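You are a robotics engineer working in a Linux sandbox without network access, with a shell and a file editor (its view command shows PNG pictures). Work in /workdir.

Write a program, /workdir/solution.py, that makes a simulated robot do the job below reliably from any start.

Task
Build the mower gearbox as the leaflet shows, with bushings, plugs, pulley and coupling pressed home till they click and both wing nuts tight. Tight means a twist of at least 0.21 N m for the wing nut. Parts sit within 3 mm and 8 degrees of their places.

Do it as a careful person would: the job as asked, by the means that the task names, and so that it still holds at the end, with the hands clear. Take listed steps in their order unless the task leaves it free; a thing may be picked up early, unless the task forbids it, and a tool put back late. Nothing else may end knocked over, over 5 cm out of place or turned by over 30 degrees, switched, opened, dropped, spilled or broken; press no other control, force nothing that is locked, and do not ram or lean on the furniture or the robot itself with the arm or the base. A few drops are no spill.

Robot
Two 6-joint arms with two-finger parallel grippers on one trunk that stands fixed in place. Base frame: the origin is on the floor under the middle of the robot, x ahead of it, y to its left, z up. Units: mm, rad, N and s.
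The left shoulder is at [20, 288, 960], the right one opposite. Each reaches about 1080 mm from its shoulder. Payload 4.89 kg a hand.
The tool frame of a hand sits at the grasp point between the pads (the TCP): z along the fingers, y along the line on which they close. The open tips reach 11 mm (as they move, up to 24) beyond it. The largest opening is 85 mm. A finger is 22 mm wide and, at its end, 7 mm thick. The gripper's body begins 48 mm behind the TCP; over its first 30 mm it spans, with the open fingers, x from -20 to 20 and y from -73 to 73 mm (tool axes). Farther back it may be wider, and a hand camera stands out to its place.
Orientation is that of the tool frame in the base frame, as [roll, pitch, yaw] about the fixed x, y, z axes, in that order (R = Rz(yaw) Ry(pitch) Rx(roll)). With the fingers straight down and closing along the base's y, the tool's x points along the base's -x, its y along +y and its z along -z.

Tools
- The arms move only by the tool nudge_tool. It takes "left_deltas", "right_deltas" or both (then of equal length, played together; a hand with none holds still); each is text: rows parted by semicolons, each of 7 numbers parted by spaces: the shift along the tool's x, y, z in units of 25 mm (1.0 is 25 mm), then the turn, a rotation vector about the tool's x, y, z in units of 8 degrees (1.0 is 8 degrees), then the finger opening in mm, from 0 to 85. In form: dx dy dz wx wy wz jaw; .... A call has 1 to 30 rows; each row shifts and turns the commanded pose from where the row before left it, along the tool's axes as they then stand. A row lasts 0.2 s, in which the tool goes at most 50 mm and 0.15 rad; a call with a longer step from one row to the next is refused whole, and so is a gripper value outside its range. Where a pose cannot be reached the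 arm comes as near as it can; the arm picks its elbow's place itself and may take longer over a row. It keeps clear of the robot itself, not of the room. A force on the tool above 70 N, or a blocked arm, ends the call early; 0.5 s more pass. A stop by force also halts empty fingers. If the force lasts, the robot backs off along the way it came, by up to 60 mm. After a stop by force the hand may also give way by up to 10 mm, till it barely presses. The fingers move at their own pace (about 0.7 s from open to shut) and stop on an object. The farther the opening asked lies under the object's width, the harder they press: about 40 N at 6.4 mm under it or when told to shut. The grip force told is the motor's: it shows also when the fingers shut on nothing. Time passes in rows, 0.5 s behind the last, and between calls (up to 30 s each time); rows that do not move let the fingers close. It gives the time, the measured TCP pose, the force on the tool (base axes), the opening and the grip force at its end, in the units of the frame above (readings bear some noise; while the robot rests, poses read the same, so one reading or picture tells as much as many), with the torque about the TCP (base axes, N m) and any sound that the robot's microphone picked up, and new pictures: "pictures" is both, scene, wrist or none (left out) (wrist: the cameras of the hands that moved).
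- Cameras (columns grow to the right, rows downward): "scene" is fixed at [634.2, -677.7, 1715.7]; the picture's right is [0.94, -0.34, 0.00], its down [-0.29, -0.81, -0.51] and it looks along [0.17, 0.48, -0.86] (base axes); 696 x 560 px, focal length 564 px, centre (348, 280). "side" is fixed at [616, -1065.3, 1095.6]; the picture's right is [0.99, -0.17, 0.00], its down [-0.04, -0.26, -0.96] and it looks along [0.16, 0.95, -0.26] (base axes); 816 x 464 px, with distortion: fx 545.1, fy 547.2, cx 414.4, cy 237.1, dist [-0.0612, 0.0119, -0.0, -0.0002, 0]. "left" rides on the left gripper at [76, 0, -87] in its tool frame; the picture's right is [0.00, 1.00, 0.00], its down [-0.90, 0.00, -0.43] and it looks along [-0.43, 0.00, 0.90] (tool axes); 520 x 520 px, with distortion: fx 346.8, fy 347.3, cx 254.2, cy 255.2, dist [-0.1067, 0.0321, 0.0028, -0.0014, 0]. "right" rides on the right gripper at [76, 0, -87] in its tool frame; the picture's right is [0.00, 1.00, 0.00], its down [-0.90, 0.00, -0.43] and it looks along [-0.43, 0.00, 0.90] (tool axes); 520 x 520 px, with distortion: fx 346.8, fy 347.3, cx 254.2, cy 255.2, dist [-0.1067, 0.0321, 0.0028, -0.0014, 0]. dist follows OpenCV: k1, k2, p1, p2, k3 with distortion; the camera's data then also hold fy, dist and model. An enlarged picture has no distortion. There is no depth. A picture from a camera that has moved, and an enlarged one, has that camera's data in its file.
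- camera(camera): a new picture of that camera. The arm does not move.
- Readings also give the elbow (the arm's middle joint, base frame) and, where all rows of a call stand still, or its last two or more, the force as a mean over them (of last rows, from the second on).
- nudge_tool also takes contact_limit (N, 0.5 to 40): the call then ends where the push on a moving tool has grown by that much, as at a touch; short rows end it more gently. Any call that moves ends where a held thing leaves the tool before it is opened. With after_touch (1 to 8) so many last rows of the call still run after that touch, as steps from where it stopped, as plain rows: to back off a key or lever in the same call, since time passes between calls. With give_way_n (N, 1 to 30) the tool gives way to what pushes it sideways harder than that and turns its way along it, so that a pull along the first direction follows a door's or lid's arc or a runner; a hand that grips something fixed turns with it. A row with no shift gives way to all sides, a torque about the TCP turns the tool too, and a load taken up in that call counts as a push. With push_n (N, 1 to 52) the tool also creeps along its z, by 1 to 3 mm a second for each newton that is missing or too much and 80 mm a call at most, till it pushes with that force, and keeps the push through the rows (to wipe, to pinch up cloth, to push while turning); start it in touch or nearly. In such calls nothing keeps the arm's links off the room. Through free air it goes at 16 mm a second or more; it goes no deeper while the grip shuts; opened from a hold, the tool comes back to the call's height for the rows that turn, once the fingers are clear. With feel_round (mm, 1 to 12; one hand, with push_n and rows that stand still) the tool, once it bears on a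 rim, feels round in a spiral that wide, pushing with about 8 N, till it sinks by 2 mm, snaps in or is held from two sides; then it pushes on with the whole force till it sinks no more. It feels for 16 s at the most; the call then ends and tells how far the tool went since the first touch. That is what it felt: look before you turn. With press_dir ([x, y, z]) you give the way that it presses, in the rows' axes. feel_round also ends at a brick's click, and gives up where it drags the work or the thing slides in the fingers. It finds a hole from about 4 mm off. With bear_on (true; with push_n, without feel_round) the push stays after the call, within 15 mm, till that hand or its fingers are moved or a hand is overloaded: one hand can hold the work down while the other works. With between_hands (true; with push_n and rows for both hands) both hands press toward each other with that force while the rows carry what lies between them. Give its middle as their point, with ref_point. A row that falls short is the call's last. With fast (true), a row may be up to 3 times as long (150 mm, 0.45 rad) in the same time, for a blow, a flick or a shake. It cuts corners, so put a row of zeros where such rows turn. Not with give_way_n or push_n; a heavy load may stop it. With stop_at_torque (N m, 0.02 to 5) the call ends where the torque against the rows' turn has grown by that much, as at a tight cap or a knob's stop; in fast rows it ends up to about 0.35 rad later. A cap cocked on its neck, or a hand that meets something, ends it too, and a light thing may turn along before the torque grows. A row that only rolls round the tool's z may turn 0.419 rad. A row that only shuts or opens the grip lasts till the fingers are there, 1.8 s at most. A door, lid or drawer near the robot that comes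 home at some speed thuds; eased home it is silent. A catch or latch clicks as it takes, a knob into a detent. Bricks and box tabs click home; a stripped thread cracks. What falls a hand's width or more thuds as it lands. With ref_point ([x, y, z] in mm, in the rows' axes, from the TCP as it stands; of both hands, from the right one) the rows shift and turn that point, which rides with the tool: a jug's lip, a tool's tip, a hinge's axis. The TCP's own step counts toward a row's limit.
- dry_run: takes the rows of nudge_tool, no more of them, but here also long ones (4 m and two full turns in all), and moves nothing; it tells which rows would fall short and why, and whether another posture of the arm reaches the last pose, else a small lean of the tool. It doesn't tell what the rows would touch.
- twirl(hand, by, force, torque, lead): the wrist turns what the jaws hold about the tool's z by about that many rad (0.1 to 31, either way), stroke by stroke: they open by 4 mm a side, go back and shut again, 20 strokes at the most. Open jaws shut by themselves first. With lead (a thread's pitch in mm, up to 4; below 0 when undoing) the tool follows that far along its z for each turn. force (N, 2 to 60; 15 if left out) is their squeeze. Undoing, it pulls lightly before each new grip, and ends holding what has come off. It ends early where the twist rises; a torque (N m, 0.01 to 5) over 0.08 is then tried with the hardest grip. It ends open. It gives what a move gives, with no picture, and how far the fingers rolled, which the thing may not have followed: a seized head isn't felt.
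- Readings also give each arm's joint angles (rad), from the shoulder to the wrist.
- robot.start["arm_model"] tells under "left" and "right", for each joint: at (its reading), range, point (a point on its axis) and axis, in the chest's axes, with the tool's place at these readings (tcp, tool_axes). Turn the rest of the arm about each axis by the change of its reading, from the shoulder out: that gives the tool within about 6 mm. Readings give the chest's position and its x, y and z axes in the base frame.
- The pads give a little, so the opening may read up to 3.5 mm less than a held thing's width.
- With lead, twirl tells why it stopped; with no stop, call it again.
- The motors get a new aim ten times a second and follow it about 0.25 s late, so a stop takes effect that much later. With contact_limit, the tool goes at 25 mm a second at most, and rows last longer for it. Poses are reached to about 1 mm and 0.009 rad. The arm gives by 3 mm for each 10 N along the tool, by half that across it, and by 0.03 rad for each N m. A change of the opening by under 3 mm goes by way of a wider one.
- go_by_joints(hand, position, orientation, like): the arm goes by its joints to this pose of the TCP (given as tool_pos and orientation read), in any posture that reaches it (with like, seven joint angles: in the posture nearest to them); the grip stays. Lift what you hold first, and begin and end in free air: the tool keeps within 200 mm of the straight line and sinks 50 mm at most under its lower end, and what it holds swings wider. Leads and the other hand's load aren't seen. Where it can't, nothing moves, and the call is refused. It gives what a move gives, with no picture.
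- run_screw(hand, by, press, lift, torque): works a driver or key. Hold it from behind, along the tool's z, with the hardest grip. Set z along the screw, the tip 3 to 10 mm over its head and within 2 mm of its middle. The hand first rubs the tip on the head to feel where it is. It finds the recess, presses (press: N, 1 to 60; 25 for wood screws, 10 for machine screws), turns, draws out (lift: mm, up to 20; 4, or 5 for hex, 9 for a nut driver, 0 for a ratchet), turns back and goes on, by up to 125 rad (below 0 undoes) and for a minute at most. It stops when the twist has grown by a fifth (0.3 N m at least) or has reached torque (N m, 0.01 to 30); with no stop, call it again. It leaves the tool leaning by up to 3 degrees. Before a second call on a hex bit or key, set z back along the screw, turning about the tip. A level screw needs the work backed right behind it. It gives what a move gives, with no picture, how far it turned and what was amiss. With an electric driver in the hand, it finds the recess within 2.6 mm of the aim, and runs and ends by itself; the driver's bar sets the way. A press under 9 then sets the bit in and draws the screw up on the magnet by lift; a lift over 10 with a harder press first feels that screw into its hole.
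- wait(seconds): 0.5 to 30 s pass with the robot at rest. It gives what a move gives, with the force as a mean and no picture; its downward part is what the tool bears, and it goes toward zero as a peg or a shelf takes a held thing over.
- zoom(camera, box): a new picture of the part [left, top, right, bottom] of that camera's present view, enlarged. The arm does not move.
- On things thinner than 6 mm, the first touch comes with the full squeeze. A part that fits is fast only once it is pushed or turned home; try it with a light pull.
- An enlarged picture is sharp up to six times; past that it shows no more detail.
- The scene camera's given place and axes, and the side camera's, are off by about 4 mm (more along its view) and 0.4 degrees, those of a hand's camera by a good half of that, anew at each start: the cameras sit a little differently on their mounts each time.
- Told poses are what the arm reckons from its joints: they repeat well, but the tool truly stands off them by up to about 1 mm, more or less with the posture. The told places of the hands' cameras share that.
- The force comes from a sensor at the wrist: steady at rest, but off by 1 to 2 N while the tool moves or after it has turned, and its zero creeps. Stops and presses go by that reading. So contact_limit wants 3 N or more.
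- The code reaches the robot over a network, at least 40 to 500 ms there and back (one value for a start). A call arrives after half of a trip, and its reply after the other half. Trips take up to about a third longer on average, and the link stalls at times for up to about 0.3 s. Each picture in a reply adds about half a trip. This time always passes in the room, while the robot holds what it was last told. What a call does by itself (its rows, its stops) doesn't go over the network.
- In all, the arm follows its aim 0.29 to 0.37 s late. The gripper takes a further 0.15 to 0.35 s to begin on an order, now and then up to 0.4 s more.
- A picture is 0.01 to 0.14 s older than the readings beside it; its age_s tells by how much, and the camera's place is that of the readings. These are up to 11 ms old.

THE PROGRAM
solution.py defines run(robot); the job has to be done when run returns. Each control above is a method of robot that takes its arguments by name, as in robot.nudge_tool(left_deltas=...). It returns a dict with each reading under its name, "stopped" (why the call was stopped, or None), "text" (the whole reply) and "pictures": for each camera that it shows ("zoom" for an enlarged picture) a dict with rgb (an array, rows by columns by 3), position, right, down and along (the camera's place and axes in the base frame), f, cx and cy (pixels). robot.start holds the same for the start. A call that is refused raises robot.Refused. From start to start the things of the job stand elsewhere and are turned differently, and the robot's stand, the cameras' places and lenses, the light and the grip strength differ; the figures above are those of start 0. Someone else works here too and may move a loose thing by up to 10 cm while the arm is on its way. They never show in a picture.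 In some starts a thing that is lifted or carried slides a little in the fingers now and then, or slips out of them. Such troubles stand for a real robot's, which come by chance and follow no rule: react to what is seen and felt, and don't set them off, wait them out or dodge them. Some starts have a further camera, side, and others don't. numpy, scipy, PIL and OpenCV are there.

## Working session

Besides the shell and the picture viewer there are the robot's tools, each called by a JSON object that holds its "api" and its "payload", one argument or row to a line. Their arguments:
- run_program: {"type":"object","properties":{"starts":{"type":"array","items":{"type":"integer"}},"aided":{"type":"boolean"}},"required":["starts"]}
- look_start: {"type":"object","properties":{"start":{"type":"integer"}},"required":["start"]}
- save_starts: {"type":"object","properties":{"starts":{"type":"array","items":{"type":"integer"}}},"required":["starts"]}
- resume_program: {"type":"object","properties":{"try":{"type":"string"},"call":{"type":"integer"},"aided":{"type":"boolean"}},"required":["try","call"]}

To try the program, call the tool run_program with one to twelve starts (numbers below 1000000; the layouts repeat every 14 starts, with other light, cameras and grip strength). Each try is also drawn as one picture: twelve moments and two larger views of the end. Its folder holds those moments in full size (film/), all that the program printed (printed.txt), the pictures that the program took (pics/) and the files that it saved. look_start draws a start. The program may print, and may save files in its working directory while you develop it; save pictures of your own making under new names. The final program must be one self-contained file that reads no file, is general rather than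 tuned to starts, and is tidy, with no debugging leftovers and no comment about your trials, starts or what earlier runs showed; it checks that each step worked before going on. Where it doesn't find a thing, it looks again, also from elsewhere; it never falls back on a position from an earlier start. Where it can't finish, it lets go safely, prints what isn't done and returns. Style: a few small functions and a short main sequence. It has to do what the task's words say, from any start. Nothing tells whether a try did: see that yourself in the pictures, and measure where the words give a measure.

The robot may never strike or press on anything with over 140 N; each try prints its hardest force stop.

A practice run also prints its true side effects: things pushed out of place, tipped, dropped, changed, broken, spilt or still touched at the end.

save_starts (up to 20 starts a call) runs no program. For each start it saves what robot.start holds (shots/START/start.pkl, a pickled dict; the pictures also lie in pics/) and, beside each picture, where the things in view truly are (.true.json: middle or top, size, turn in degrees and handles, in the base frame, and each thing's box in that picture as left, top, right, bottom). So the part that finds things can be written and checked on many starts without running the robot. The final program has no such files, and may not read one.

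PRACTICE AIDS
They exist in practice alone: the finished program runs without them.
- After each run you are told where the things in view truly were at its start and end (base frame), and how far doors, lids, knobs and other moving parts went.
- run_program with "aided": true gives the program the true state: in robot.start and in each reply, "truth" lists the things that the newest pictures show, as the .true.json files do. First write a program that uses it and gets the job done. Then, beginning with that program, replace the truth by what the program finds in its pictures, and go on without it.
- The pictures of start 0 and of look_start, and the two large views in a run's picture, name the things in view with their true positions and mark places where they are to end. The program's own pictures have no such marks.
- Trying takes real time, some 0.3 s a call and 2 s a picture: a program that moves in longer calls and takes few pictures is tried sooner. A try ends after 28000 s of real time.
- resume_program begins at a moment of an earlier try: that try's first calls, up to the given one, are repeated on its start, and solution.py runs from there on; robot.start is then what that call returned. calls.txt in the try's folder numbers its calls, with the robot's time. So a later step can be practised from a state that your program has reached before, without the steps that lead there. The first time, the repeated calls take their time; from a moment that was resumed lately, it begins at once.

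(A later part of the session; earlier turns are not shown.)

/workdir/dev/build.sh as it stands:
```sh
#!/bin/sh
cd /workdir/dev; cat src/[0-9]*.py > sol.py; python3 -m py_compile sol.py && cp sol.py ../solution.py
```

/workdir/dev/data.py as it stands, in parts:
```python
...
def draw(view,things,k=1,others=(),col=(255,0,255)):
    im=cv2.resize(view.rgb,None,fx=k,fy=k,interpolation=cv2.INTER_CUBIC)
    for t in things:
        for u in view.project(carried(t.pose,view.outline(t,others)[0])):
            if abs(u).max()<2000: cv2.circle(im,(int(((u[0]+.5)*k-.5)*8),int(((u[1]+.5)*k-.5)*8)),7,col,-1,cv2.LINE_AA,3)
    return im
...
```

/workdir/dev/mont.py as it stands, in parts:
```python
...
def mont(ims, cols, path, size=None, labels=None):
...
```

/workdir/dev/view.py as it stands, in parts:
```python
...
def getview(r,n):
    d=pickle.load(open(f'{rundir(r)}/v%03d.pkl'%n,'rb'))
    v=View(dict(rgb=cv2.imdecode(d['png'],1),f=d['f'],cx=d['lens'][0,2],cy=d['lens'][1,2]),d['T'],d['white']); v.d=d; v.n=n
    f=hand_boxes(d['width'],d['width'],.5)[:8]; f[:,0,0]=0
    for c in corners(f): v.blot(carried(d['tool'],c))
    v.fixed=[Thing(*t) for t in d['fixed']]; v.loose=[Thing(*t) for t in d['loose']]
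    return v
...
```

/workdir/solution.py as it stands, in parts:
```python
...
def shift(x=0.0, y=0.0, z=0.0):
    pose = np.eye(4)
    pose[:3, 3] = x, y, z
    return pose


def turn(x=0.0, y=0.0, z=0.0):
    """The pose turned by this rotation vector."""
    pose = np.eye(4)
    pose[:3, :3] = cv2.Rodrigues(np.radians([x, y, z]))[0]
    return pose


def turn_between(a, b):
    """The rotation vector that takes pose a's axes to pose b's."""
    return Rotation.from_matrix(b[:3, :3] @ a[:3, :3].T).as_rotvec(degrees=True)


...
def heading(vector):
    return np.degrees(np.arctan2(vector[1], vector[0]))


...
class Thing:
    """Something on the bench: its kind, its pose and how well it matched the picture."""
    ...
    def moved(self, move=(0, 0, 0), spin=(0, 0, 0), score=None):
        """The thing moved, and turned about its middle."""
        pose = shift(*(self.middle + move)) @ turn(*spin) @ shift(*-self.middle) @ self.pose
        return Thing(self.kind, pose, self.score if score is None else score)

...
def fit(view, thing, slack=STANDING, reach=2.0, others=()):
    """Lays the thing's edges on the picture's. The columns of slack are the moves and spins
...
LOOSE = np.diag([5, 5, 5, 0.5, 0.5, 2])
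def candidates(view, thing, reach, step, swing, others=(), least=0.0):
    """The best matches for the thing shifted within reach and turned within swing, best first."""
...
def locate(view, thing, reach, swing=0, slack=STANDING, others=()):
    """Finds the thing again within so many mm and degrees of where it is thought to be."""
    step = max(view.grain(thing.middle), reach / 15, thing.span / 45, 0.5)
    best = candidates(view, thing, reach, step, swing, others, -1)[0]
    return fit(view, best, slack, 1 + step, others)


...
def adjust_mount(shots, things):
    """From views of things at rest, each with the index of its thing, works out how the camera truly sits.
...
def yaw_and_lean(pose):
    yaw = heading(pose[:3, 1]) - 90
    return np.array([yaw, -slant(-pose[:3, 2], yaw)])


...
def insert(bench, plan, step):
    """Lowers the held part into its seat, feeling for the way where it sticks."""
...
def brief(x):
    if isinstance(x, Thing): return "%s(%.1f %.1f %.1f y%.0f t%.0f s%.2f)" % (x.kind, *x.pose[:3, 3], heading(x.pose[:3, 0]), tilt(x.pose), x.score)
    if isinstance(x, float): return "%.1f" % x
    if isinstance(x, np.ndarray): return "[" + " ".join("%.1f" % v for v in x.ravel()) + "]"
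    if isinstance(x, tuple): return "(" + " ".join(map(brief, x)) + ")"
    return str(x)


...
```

{"api": "run_program", "payload": {
  "starts": [14],
  "aided": true
}}

```text
start 14: the program crashed; ended at 544 s after 208 calls; force stops 0; side effects: gear axle is still touched; picture: runs/031_start14/film.png
truly, at the start (base frame, mm): pinion shaft middle [965.0, -25.0, 782.0], turned -145.0 degrees; output gear shaft middle [958.0, -370.0, 782.0], turned 139.0 degrees; axle pin middle [915.0, -431.0, 779.0], turned -90.0 degrees; double gear middle [779.0, -401.0, 750.0], turned 22.0 degrees; spacer ring middle [639.0, -19.0, 745.0], turned -112.0 degrees; axle pin middle [915.0, -475.0, 779.0], turned -90.0 degrees; double gear middle [800.0, -530.0, 750.0], turned 114.0 degrees; spacer ring middle [736.0, -462.0, 745.0], turned -97.0 degrees; fiber gasket middle [918.0, 145.0, 755.0], turned -100.0 degrees; gearbox cover middle [715.0, 213.0, 764.0], turned -154.0 degrees; flanged bushing middle [716.0, -61.0, 750.0], turned 95.0 degrees; flanged bushing middle [683.0, -218.0, 750.0], turned -75.0 degrees; flanged bushing middle [804.0, -283.0, 750.0], turned -81.0 degrees; flanged bushing middle [720.0, 7.0, 750.0], turned 40.0 degrees; wing nut middle [1021.0, -455.0, 749.0], turned 49.0 degrees; grease plug middle [656.0, -66.0, 747.0], turned -103.0 degrees
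truly, at the end (base frame, mm): pinion shaft middle [830.0, -39.0, 798.0], turned -145.0 degrees; output gear shaft middle [958.0, -370.0, 782.0], turned 139.0 degrees; axle pin middle [821.0, -83.0, 804.0], turned -60.0 degrees; double gear middle [779.0, -401.0, 750.0], turned 22.0 degrees; spacer ring middle [639.0, -19.0, 745.0], turned -112.0 degrees; axle pin middle [915.0, -475.0, 779.0], turned -90.0 degrees; double gear middle [800.0, -530.0, 750.0], turned 114.0 degrees; spacer ring middle [736.0, -462.0, 745.0], turned -97.0 degrees; fiber gasket middle [918.0, 145.0, 755.0], turned -100.0 degrees; gearbox cover middle [715.0, 213.0, 764.0], turned -154.0 degrees; flanged bushing middle [830.0, -39.0, 767.0], turned 99.0 degrees; flanged bushing middle [830.0, -161.0, 767.0], turned -75.0 degrees; flanged bushing middle [830.0, -120.0, 767.0], turned -73.0 degrees; flanged bushing middle [830.0, -80.0, 767.0], turned 51.0 degrees; wing nut middle [1021.0, -455.0, 749.0], turned 49.0 degrees; grease plug middle [656.0, -66.0, 747.0], turned -103.0 degrees
[-1.7 -0.6 1.0] tilt 14.0 v62
 488 align frame 0.19 [0.6 0.2 0.0] move [3.7 -0.8 -2.0] [5.9 -12.7 -0.0] v62
 491 held steady 0.57 [1.3 0.4 -0.4] tilt 1.3 slid 0.55 [-3.2 -0.9 1.6] tilt 10.8 v63
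 491 align frame 0.24 [0.7 0.1 0.0] move [-1.0 0.4 0.4] [0.3 -1.3 -0.0] v63
 493 held steady 0.55 [1.5 0.5 0.0] tilt 0.0 slid 0.50 [-2.8 -0.9 0.6] tilt 9.2 v64
 493 align frame 0.23 [1.0 -0.0 0.0] move [-1.3 -0.8 -0.1] [-0.0 0.0 -0.0] v64
 497 sunk 18.0 [-1.4 -0.8 -0.6] 
   stop: stopped in row 3 (right hand): it sank and bears again, or is held from two sides; the commanded pose is now the measured one [809.51 -88.96 828.84] w 9.6
 510 sunk 16.9 [0.4 0.3 1.2] 
 511 held steady 0.42 [-1.0 -0.4 0.1] tilt 2.0 slid 0.44 [1.5 0.1 6.8] tilt 16.3 v65
 511 align frame 0.22 [0.6 0.2 0.0] move [0.6 0.2 0.1] [-1.9 0.8 0.0] v65
 513 held steady 0.43 [-0.3 -0.1 -0.0] tilt 0.3 slid 0.47 [2.4 0.8 8.9] tilt 15.9 v66
 513 align frame 0.24 [0.5 -0.1 -0.0] move [-0.2 0.5 -0.3] [0.2 0.3 -0.0] v66
 517 sunk 18.3 [-0.5 -0.5 -0.4] 
   stop: stopped in row 3 (right hand): it sank and bears again, or is held from two sides; the commanded pose is now the measured one [811.11 -88.88 827.88] w 9.9
    heard: pop
    heard: snap
 532 sunk 15.6 [0.1 0.8 1.3] 
 534 held steady 0.47 [0.7 0.3 0.5] tilt 2.8 slid 0.54 [-2.3 -0.9 9.9] tilt 17.6 v67
 534 align frame 0.22 [0.8 0.1 0.0] move [-6.2 -0.9 -11.2] [-7.2 16.1 -0.0] v67
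 536 held steady 0.41 [-0.4 -0.3 -0.1] tilt 0.5 slid 0.48 [-0.6 -0.3 5.1] tilt 1.0 v68
 536 align frame 0.15 [0.7 0.0 0.0] move [-1.2 -0.1 -3.5] [0.5 0.1 0.0] v68
    heard: pop
 538 held steady 0.46 [3.7 1.0 0.0] tilt 0.0 slid 0.51 [3.0 0.8 3.4] tilt 1.6 v69
 538 align frame 0.12 [0.7 0.1 0.0] move [-3.0 -1.0 1.6] [0.0 -0.0 -0.0] v69
 542 sunk 22.3 [0.0 -0.4 1.0] 
   stop: stopped in row 3 (right hand): it sank and bears again, or is held from two sides; the commanded pose is now the measured one [815.51 -85.59 829.88] w 9.6
Traceback (most recent call last):
  File "solution.py", line 1443, in run
    install(bench, step)
    ~~~~~~~^^^^^^^^^^^^^
  File "solution.py", line 1417, in install
    seat = insert(bench, plan, step)
  File "solution.py", line 1342, in insert
    raise Trouble(f"the {step.kind} does not go in")
<run_path>.Trouble: the pin does not go in
```

```bash
cd /workdir; cat runs/031_start14/printed.txt | cut -c1-260 | head -120
```

```text
   8 big base(827.5 -101.5 739.8 y-90 t0 s0.62) 
  13 big rack(913.3 -385.8 740.0 y-90 t0 s0.64) 
  18 big leaflet(1051.7 -179.8 740.0 y6 t0 s0.41) 
  52 mount right [-1.1 1.6 -1.9] [0.1 0.2 -0.1] [-0.0 -0.0 -0.4] 6 
 132 big gasket(917.6 143.9 754.0 y80 t0 s0.75) 
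 136 big cover(714.9 211.7 740.0 y26 t0 s0.81) 
 181 mount left [0.3 -1.1 1.4] [0.0 -0.0 0.1] [-0.4 0.3 -0.1] 8 
 228 survey base(829.4 -100.2 739.8 y-90 t0 s0.62) rack(913.3 -385.8 740.0 y-90 t0 s0.64) leaflet(1051.7 -179.8 740.0 y6 t0 s0.41) stand(917.6 143.9 740.0 y80 t0 s1.00) pin(913.3 -431.8 746.0 y-90 t0 s1.00) pin(913.3 -475.8 746.0 y-90 t0 s1.00) gasket(917.6 14
 228 STEP bushing 
 228 plan bushing(714.3 -61.1 740.0 y-1 t0 s0.75) left [0.0 -0.0] [0.0 0.0] (24.0 6.5 9) seat 
 237 close bushing(714.9 -61.0 740.0 y-1 t0 s0.81) [0.7 0.1 -0.0] v35
 237 plan bushing(714.9 -61.0 740.0 y-1 t0 s0.81) left [0.0 -0.0] [0.0 0.0] (24.0 6.5 9) seat 
 244 picked 23.7 24.0 [-0.3 -1.4 0.2] 
 247 held steady 0.82 [0.4 -0.0 0.1] tilt 0.4 slid 0.82 [0.2 -0.0 0.3] tilt 0.4 v36
 247 align frame 0.02 [0.2 0.0 0.0] move [-0.7 -0.3 -3.3] [-0.4 0.1 -0.0] v36
 250 held steady 0.85 [-0.0 0.0 0.0] tilt 0.3 slid 0.84 [-0.1 0.0 0.1] tilt 0.3 v37
 250 align frame 0.02 [0.2 -0.0 0.0] move [0.2 0.3 0.5] [-0.1 -0.2 -0.0] v37
 254 sunk 8.8 [-0.4 -0.4 -0.4] 
    heard: snap
 262 pressed [0.5 0.4 -0.2] [-0.3 0.3 2.5] {'heard': 1, 'snap': 1} 
 266 inspect bushing(829.5 -39.5 756.3 y-2 t0 s0.81) [0.0 -0.0 0.3] v38
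 266 STEP bushing 
 266 plan bushing(718.5 6.9 740.0 y-0 t0 s0.74) left [0.0 5.0] [0.0 5.0] (24.0 6.5 9) seat 
 270 close bushing(719.4 6.9 740.1 y-2 t0 s0.82) [1.0 -0.0 0.0] v39
 270 plan bushing(719.4 6.9 740.1 y-2 t0 s0.82) left [0.0 5.0] [0.0 5.0] (24.0 6.5 9) seat 
 278 picked 23.7 24.0 [0.4 -0.1 -0.2] 
 281 held steady 0.83 [0.2 0.1 0.1] tilt 0.5 slid 0.82 [0.1 0.1 0.2] tilt 0.6 v40
 281 align frame 0.05 [-0.1 -0.1 0.0] move [1.2 -0.3 -2.8] [0.5 -0.2 0.0] v40
 284 held steady 0.84 [-0.0 -0.0 0.1] tilt 0.0 slid 0.84 [-0.1 -0.0 0.1] tilt 0.0 v41
 284 align frame 0.05 [0.2 -0.1 0.0] move [-0.5 -0.2 -0.3] [-0.0 0.0 -0.0] v41
 288 sunk 9.0 [0.2 -0.4 -0.2] 
    heard: snap
 297 pressed [0.2 0.3 -1.3] [0.1 -0.2 1.9] {'heard': 2, 'snap': 2} 
 300 inspect bushing(829.5 -79.9 755.9 y-3 t0 s0.83) [-0.0 0.1 -0.1] v42
 300 STEP bushing 
 300 plan bushing(803.3 -282.5 740.0 y-5 t0 s0.61) right [0.0 -0.0] [0.0 0.0] (24.0 6.5 9) seat 
 316 close bushing(804.5 -282.8 740.0 y-4 t0 s0.74) [1.2 -0.2 -0.0] v43
 316 plan bushing(804.5 -282.8 740.0 y-4 t0 s0.74) right [0.0 -0.0] [0.0 0.0] (24.0 6.5 9) seat 
 323 picked 23.7 24.0 [-0.0 0.3 -0.0] 
 327 held steady 0.74 [0.0 0.1 -0.0] tilt 0.0 slid 0.74 [0.1 0.1 -0.3] tilt 0.0 v44
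 327 align frame 0.02 [0.5 0.1 0.0] move [0.7 0.3 -2.8] [0.0 -0.0 -0.0] v44
 331 sunk 9.2 [0.0 -0.2 0.1] 
    heard: snap
 340 pressed [-0.1 -0.4 0.3] [0.6 0.4 1.7] {'heard': 3, 'snap': 3} 
 344 inspect bushing(829.9 -120.3 755.7 y-4 t0 s0.81) [0.0 -0.0 -0.3] v45
 344 STEP bushing 
 344 plan bushing(681.7 -218.0 740.0 y-0 t0 s0.57) right [0.0 -0.0] [0.0 0.0] (24.0 6.5 9) seat 
 348 close bushing(682.8 -217.9 740.0 y-1 t0 s0.75) [1.0 0.1 -0.0] v46
 348 plan bushing(682.8 -217.9 740.0 y-1 t0 s0.75) right [0.0 -0.0] [0.0 0.0] (24.0 6.5 9) seat 
 356 picked 22.9 24.0 [-0.1 0.4 0.2] 
 359 held steady 0.77 [0.0 0.1 -0.1] tilt 0.8 slid 0.76 [0.2 0.2 -0.3] tilt 0.8 v47
 359 align frame 0.02 [0.5 -0.1 0.0] move [0.4 -0.6 -2.3] [0.1 -0.8 -0.0] v47
 364 sunk 9.0 [0.2 0.2 0.1] 
    heard: snap
 372 pressed [-0.0 0.1 0.5] [0.2 0.0 1.6] {'heard': 4, 'snap': 4} 
 376 inspect bushing(830.1 -161.0 756.0 y-1 t0 s0.79) [0.0 0.1 0.0] v48
 376 STEP pinion 
 376 plan pinion(963.4 -25.2 740.0 y5 t0 s0.61) right [15.0 20.0] [15.0 20.0] (10.0 6.5 -1) seat 
 381 close pinion(964.6 -25.1 740.0 y5 t0 s0.60) [1.2 0.0 -0.0] v49
 381 plan pinion(964.6 -25.1 740.0 y5 t0 s0.60) right [15.0 20.0] [15.0 20.0] (10.0 6.5 -1) seat 
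 388 picked 9.9 10.0 [0.2 -0.1 0.3] 
 392 held steady 0.62 [0.3 0.2 -0.1] tilt 1.0 slid 0.62 [0.7 0.3 -0.6] tilt 1.2 v50
 392 align frame 0.28 [0.7 0.1 0.0] move [1.6 0.5 -2.9] [0.5 -0.9 -0.0] v50
 394 held steady 0.62 [0.1 0.1 -0.1] tilt 0.5 slid 0.62 [0.4 0.1 -0.4] tilt 0.6 v51
 394 align frame 0.28 [0.5 0.1 0.0] move [0.7 -0.5 -0.4] [-0.1 -0.5 0.0] v51
 397 held steady 0.65 [0.1 0.0 -0.1] tilt 0.2 slid 0.65 [0.3 0.1 -0.3] tilt 0.3 v52
 397 align frame 0.27 [0.5 0.2 0.0] move [-0.1 -0.2 0.1] [0.1 -0.2 0.0] v52
 402 sunk 0.3 [0.2 0.5 3.2] 
 405 inspect pinion(829.8 -39.5 756.1 y5 t0 s0.64) [0.1 -0.3 0.1] v53
 405 STEP pin 
 405 plan pin(913.3 -431.8 746.0 y-90 t0 s1.00) right [15.0 -0.0] [15.0 -0.0] (10.0 6.5 1.8) seat 
 412 close pin(915.1 -431.2 745.9 y-96 t0 s0.60) [1.9 0.6 -0.0] v54
 412 plan pin(915.1 -431.2 745.9 y-96 t0 s0.60) right [15.0 -0.0] [15.0 -0.0] (9.9 6.5 1.8) seat 
 419 picked 9.9 9.9 [-0.3 0.4 0.3] 
 424 held steady 0.67 [0.1 -0.1 -0.0] tilt 0.7 slid 0.75 [4.2 1.1 -0.7] tilt 9.0 v55
 424 align frame 0.10 [0.4 0.0 0.0] move [2.5 -0.0 -1.9] [2.6 -8.6 -0.0] v55
 427 held steady 0.60 [0.6 0.2 -0.2] tilt 1.1 slid 0.64 [-0.2 -0.1 1.9] tilt 10.9 v56
 427 align frame 0.16 [0.6 0.1 0.0] move [-0.3 0.2 -0.2] [0.6 -0.9 0.0] v56
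 431 sunk 14.2 [0.2 -0.5 1.4] 
 432 held steady 0.59 [0.1 0.0 -0.1] tilt 0.0 slid 0.65 [0.2 0.0 1.6] tilt 10.9 v57
 432 align frame 0.16 [0.7 -0.0 0.0] move [5.5 1.6 -1.7] [2.7 -10.6 -0.0] v57
 435 held steady 0.56 [3.0 0.8 -0.3] tilt 1.3 slid 0.59 [-0.9 -0.2 1.2] tilt 10.2 v58
 435 align frame 0.23 [0.6 0.1 0.0] move [-1.3 0.0 -0.2] [0.3 -1.3 -0.0] v58
 437 held steady 0.51 [0.2 0.1 -0.0] tilt 0.6 slid 0.57 [-3.5 -1.1 1.6] tilt 9.1 v59
 437 align frame 0.23 [0.7 0.3 0.0] move [-0.7 -0.6 -0.3] [-0.5 0.2 -0.0] v59
 441 sunk 20.3 [-0.7 -0.4 0.9] 
 460 sunk 15.2 [0.1 0.5 -0.6] 
 462 held steady 0.38 [0.1 0.0 0.1] tilt 0.0 slid 0.65 [-4.1 -1.1 9.1] tilt 11.1 v60
 462 align frame 0.24 [0.6 0.1 0.0] move [-3.8 -1.3 -10.6] [-2.8 10.7 -0.0] v60
 464 held steady 0.52 [0.1 0.1 -0.1] tilt 0.5 slid 0.54 [0.9 0.1 2.2] tilt 14.2 v61
 464 align frame 0.13 [0.4 0.1 0.0] move [0.6 -0.2 0.3] [0.1 -0.5 0.0] v61
 468 sunk 19.8 [-1.2 -0.2 0.2] 
 487 sunk 14.2 [2.1 -1.5 -0.9] 
 488 held steady 0.51 [-0.3 -0.2 -0.1] tilt 2.1 slid 0.65 [-1.7 -0.6 1.0] tilt 14.0 v62
 488 align frame 0.19 [0.6 0.2 0.0] move [3.7 -0.8 -2.0] [5.9 -12.7 -0.0] v62
 491 held steady 0.57 [1.3 0.4 -0.4] tilt 1.3 slid 0.55 [-3.2 -0.9 1.6] tilt 10.8 v63
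 491 align frame 0.24 [0.7 0.1 0.0] move [-1.0 0.4 0.4] [0.3 -1.3 -0.0] v63
 493 held steady 0.55 [1.5 0.5 0.0] tilt 0.0 slid 0.50 [-2.8 -0.9 0.6] tilt 9.2 v64
 493 align frame 0.23 [1.0 -0.0 0.0] move [-1.3 -0.8 -0.1] [-0.0 0.0 -0.0] v64
 497 sunk 18.0 [-1.4 -0.8 -0.6] 
   stop: stopped in row 3 (right hand): it sank and bears again, or is held from two sides; the commanded pose is now the measured one [809.51 -88.96 828.84] w 9.6
 510 sunk 16.9 [0.4 0.3 1.2] 
 511 held steady 0.42 [-1.0 -0.4 0.1] tilt 2.0 slid 0.44 [1.5 0.1 6.8] tilt 16.3 v65
 511 align frame 0.22 [0.6 0.2 0.0] move [0.6 0.2 0.1] [-1.9 0.8 0.0] v65
 513 held steady 0.43 [-0.3 -0.1 -0.0] tilt 0.3 slid 0.47 [2.4 0.8 8.9] tilt 15.9 v66
 513 align frame 0.24 [0.5 -0.1 -0.0] move [-0.2 0.5 -0.3] [0.2 0.3 -0.0] v66
 517 sunk 18.3 [-0.5 -0.5 -0.4] 
   stop: stopped in row 3 (right hand): it sank and bears again, or is held from two sides; the commanded pose is now the measured one [811.11 -88.88 827.88] w 9.9
    heard: pop
    heard: snap
 532 sunk 15.6 [0.1 0.8 1.3] 
 534 held steady 0.47 [0.7 0.3 0.5] tilt 2.8 slid 0.54 [-2.3 -0.9 9.9] tilt 17.6 v67
 534 align frame 0.22 [0.8 0.1 0.0] move [-6.2 -0.9 -11.2] [-7.2 16.1 -0.0] v67
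 536 held steady 0.41 [-0.4 -0.3 -0.1] tilt 0.5 slid 0.48 [-0.6 -0.3 5.1] tilt 1.0 v68
 536 align frame 0.15 [0.7 0.0 0.0] move [-1.2 -0.1 -3.5] [0.5 0.1 0.0] v68
    heard: pop
 538 held steady 0.46 [3.7 1.0 0.0] tilt 0.0 slid 0.51 [3.0 0.8 3.4] tilt 1.6 v69
 538 align frame 0.12 [0.7 0.1 0.0] move [-3.0 -1.0 1.6] [0.0 -0.0 -0.0] v69
 542 sunk 22.3 [0.0 -0.4 1.0] 
   stop: stopped in row 3 (right hand): it sank and bears again, or is held from two sides; the commanded pose is now the measured one [815.51 -85.59 829.88] w 9.6
```

```bash
cd /workdir/dev; export OMP_NUM_THREADS=1 OPENBLAS_NUM_THREADS=1; python3 view.py 031 55-66 4 420
```

```text
(no output)
```

View /workdir/pics/m.png

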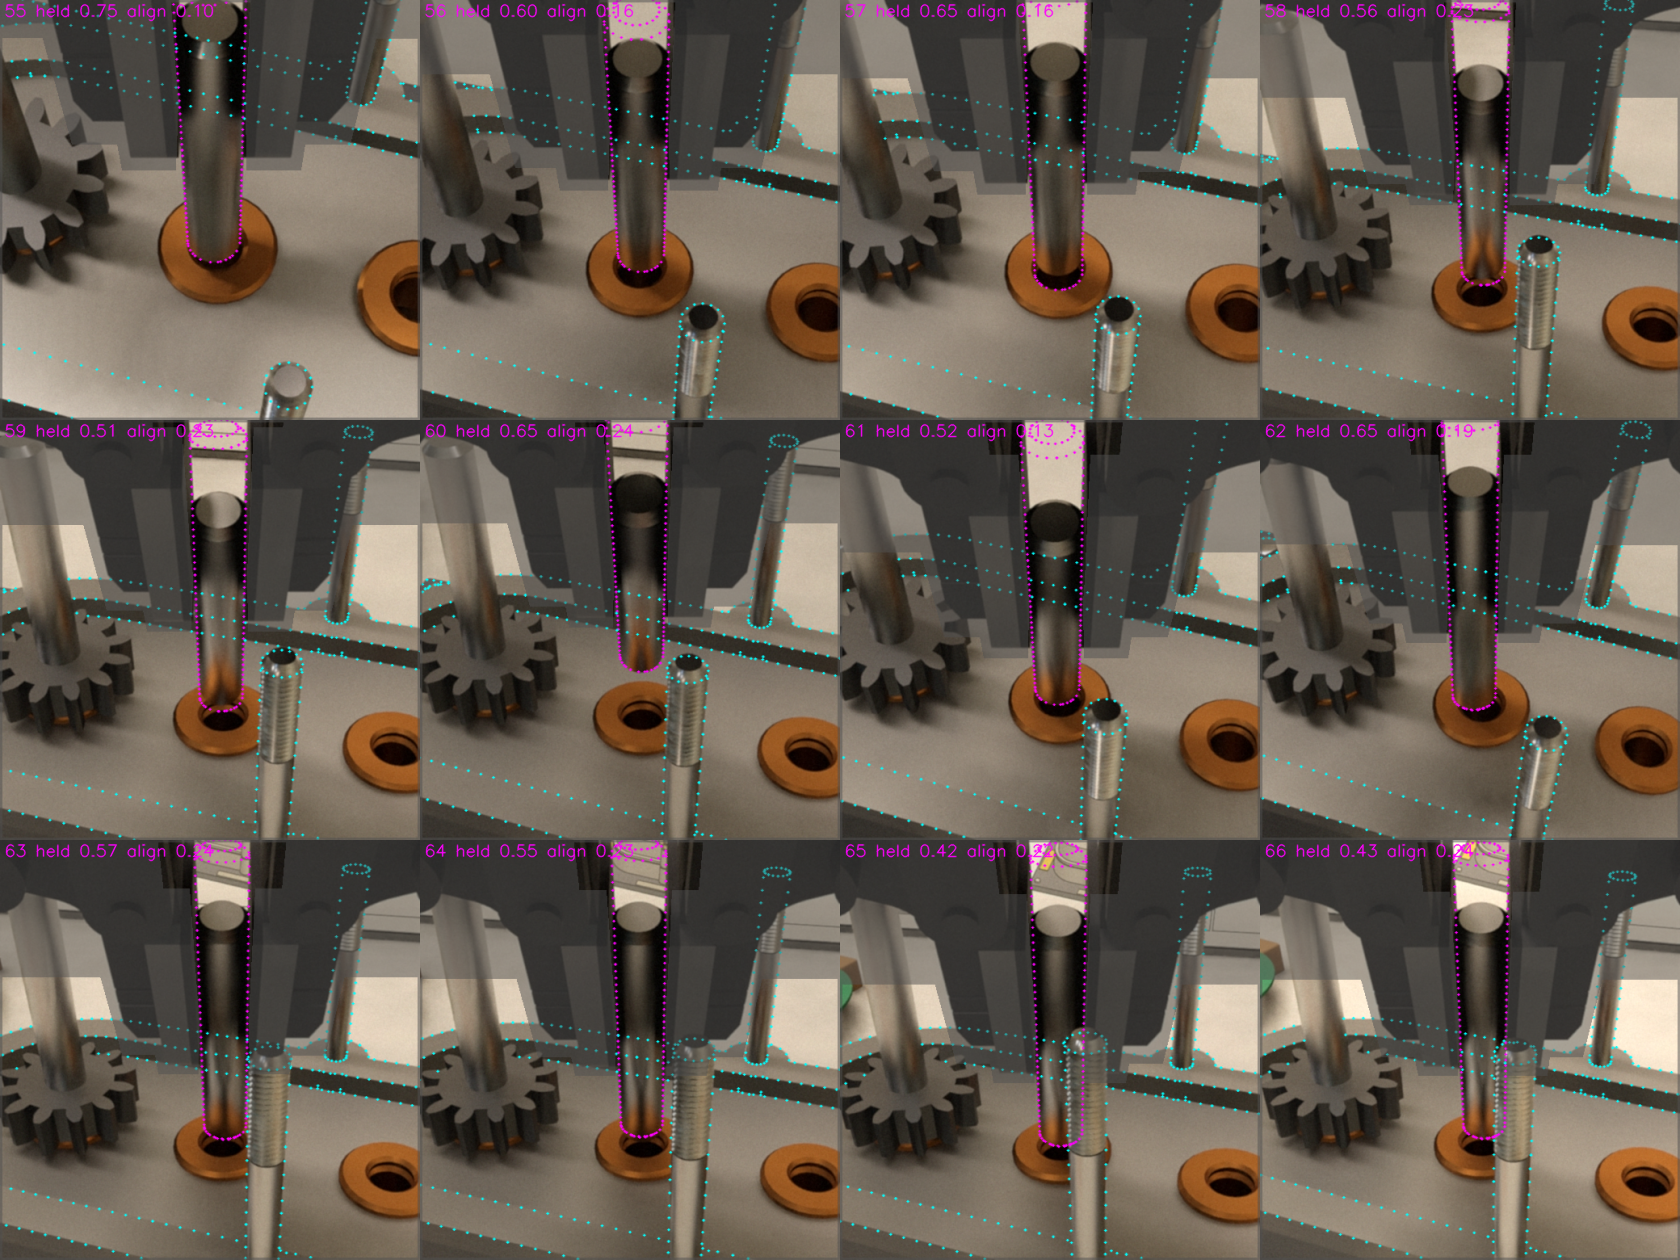

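```bash
cd /workdir/dev; export OMP_NUM_THREADS=1 OPENBLAS_NUM_THREADS=1
cat > /tmp/w.py <<'E'
import sys; sys.path.insert(0,'/workdir/dev')
from view import *
v=getview('031',3)
c=candidates(v,Thing('leaflet',shift(1050,-50,740)),220,6,25,least=.15)[:8]
F=[locate(v,g,9,3) for g in c]
for g,f in zip(c,F): print(brief(g),brief(f))
t=locate(v,Thing('leaflet',shift(1036,-75,740)@turn(z=6)),15,5); print(brief(t))
t2=fit(v,t,np.diag([5,5,3,.2,3,3]),4); print(brief(t2))
ims=[draw(v,[t])[::-1,::-1].copy()]
M=shift(-1.1,1.6,-1.9)
base=Thing('base',shift(829.4,-100.2,740.2)@turn(z=-90))
shots=[(getview('031',n),0) for n in range(4,10)]
m,(b,)=adjust_mount(shots,[base]); print(m[:3,3],turn_between(np.eye(4),m),b.pose[:3,3],heading(b.pose[:,0]))
for v,_ in shots:
    s=fit(v,b,np.diag([5,5,.01,.01,.01,2]),2); s2=fit(v,b,LOOSE,2); print(v.n,yaw_and_lean(v.d['tool']),'%.2f'%s.score,s.middle-b.middle,s2.middle-b.middle,turn_between(b.pose,s2.pose))
    ims.append(draw(v,[b])[::-1,::-1].copy())
b=b.moved((0,0,-.4))
for n in (44,45,47,48,50,52,53,55):
    v=getview('031',n); o=[t for t in v.fixed if t.kind in('bushing','pinion')]
    if v.d['held']: o.append(Thing(v.d['held'][0],v.d['tool']@v.d['held'][1]))
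    s=fit(v,b,np.diag([5,5,.01,.001,.001,.01]),2,o); print(n,s.middle-b.middle,'%.2f'%s.edge)
    if n==44: ims.append(draw(v,[b],others=o)[::-1,::-1].copy())
mont(ims,4,'/workdir/pics/m.png',420)
E
python3 /tmp/w.py
```

```text
leaflet(1044.0 -80.0 740.0 y8 t0 s0.40) leaflet(1041.8 -79.4 740.0 y6 t0 s0.38)
leaflet(1056.0 -176.0 740.0 y5 t0 s0.35) leaflet(1051.7 -179.8 740.0 y6 t0 s0.41)
leaflet(1032.0 22.0 740.0 y8 t0 s0.34) leaflet(1030.1 17.9 740.0 y9 t0 s0.39)
leaflet(1068.0 64.0 740.0 y-8 t0 s0.26) leaflet(1070.5 54.1 740.0 y-7 t0 s0.17)
leaflet(1020.0 112.0 740.0 y8 t0 s0.26) leaflet(1015.7 118.9 740.1 y7 t0 s0.38)
leaflet(1086.0 148.0 740.0 y-11 t0 s0.20) leaflet(1084.5 148.1 740.0 y-10 t0 s0.19)
leaflet(924.0 -116.0 740.0 y8 t0 s0.20) leaflet(924.9 -115.9 740.0 y9 t0 s0.12)
leaflet(1152.0 40.0 740.0 y-11 t0 s0.19) leaflet(1154.4 40.0 740.0 y-10 t0 s0.17)
leaflet(1038.9 -79.3 740.2 y7 t0 s0.52)
leaflet(1036.9 -79.5 742.4 y6 t0 s0.58)
[-1.15  1.73 -2.05] [ 0.09  0.19 -0.06] [ 829.41 -100.16  740.45] -89.9063243270709
4 [-134.68    0.  ] 0.68 [-0.1  -0.32  0.  ] [ 0.11 -0.07  0.25] [-0.14  0.25  0.07]
5 [-45.56  -0.07] 0.74 [ 0.02 -0.12 -0.  ] [ 0.09 -0.14 -0.35] [-0.14 -0.1  -0.09]
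6 [45.21 -0.29] 0.71 [0.19 0.2  0.  ] [0.11 0.08 0.02] [ 0.13 -0.13  0.08]
7 [-225.28   -0.07] 0.68 [-0.19  0.33  0.  ] [-0.02  0.15  0.06] [ 0.12  0.32 -0.1 ]
8 [ 0.48 28.29] 0.66 [ 0.26  0.11 -0.  ] [-0.    0.11  0.29] [0.   0.31 0.03]
9 [-0.22 -0.11] 0.67 [-0.34 -0.11  0.  ] [-0.94 -0.11  1.16] [0.08 0.04 0.01]
44 [0.44 0.14 0.  ] 0.54
45 [0. 0. 0.] 0.00
47 [ 0.49 -0.11  0.  ] 0.53
48 [ 0.54 -0.    0.  ] 0.96
50 [ 0.68 -0.06 -0.  ] 0.62
52 [ 0.37  0.15 -0.  ] 0.63
53 [ 0.49 -0.03  0.  ] 0.75
55 [ 0.32  0.03 -0.  ] 0.67
```

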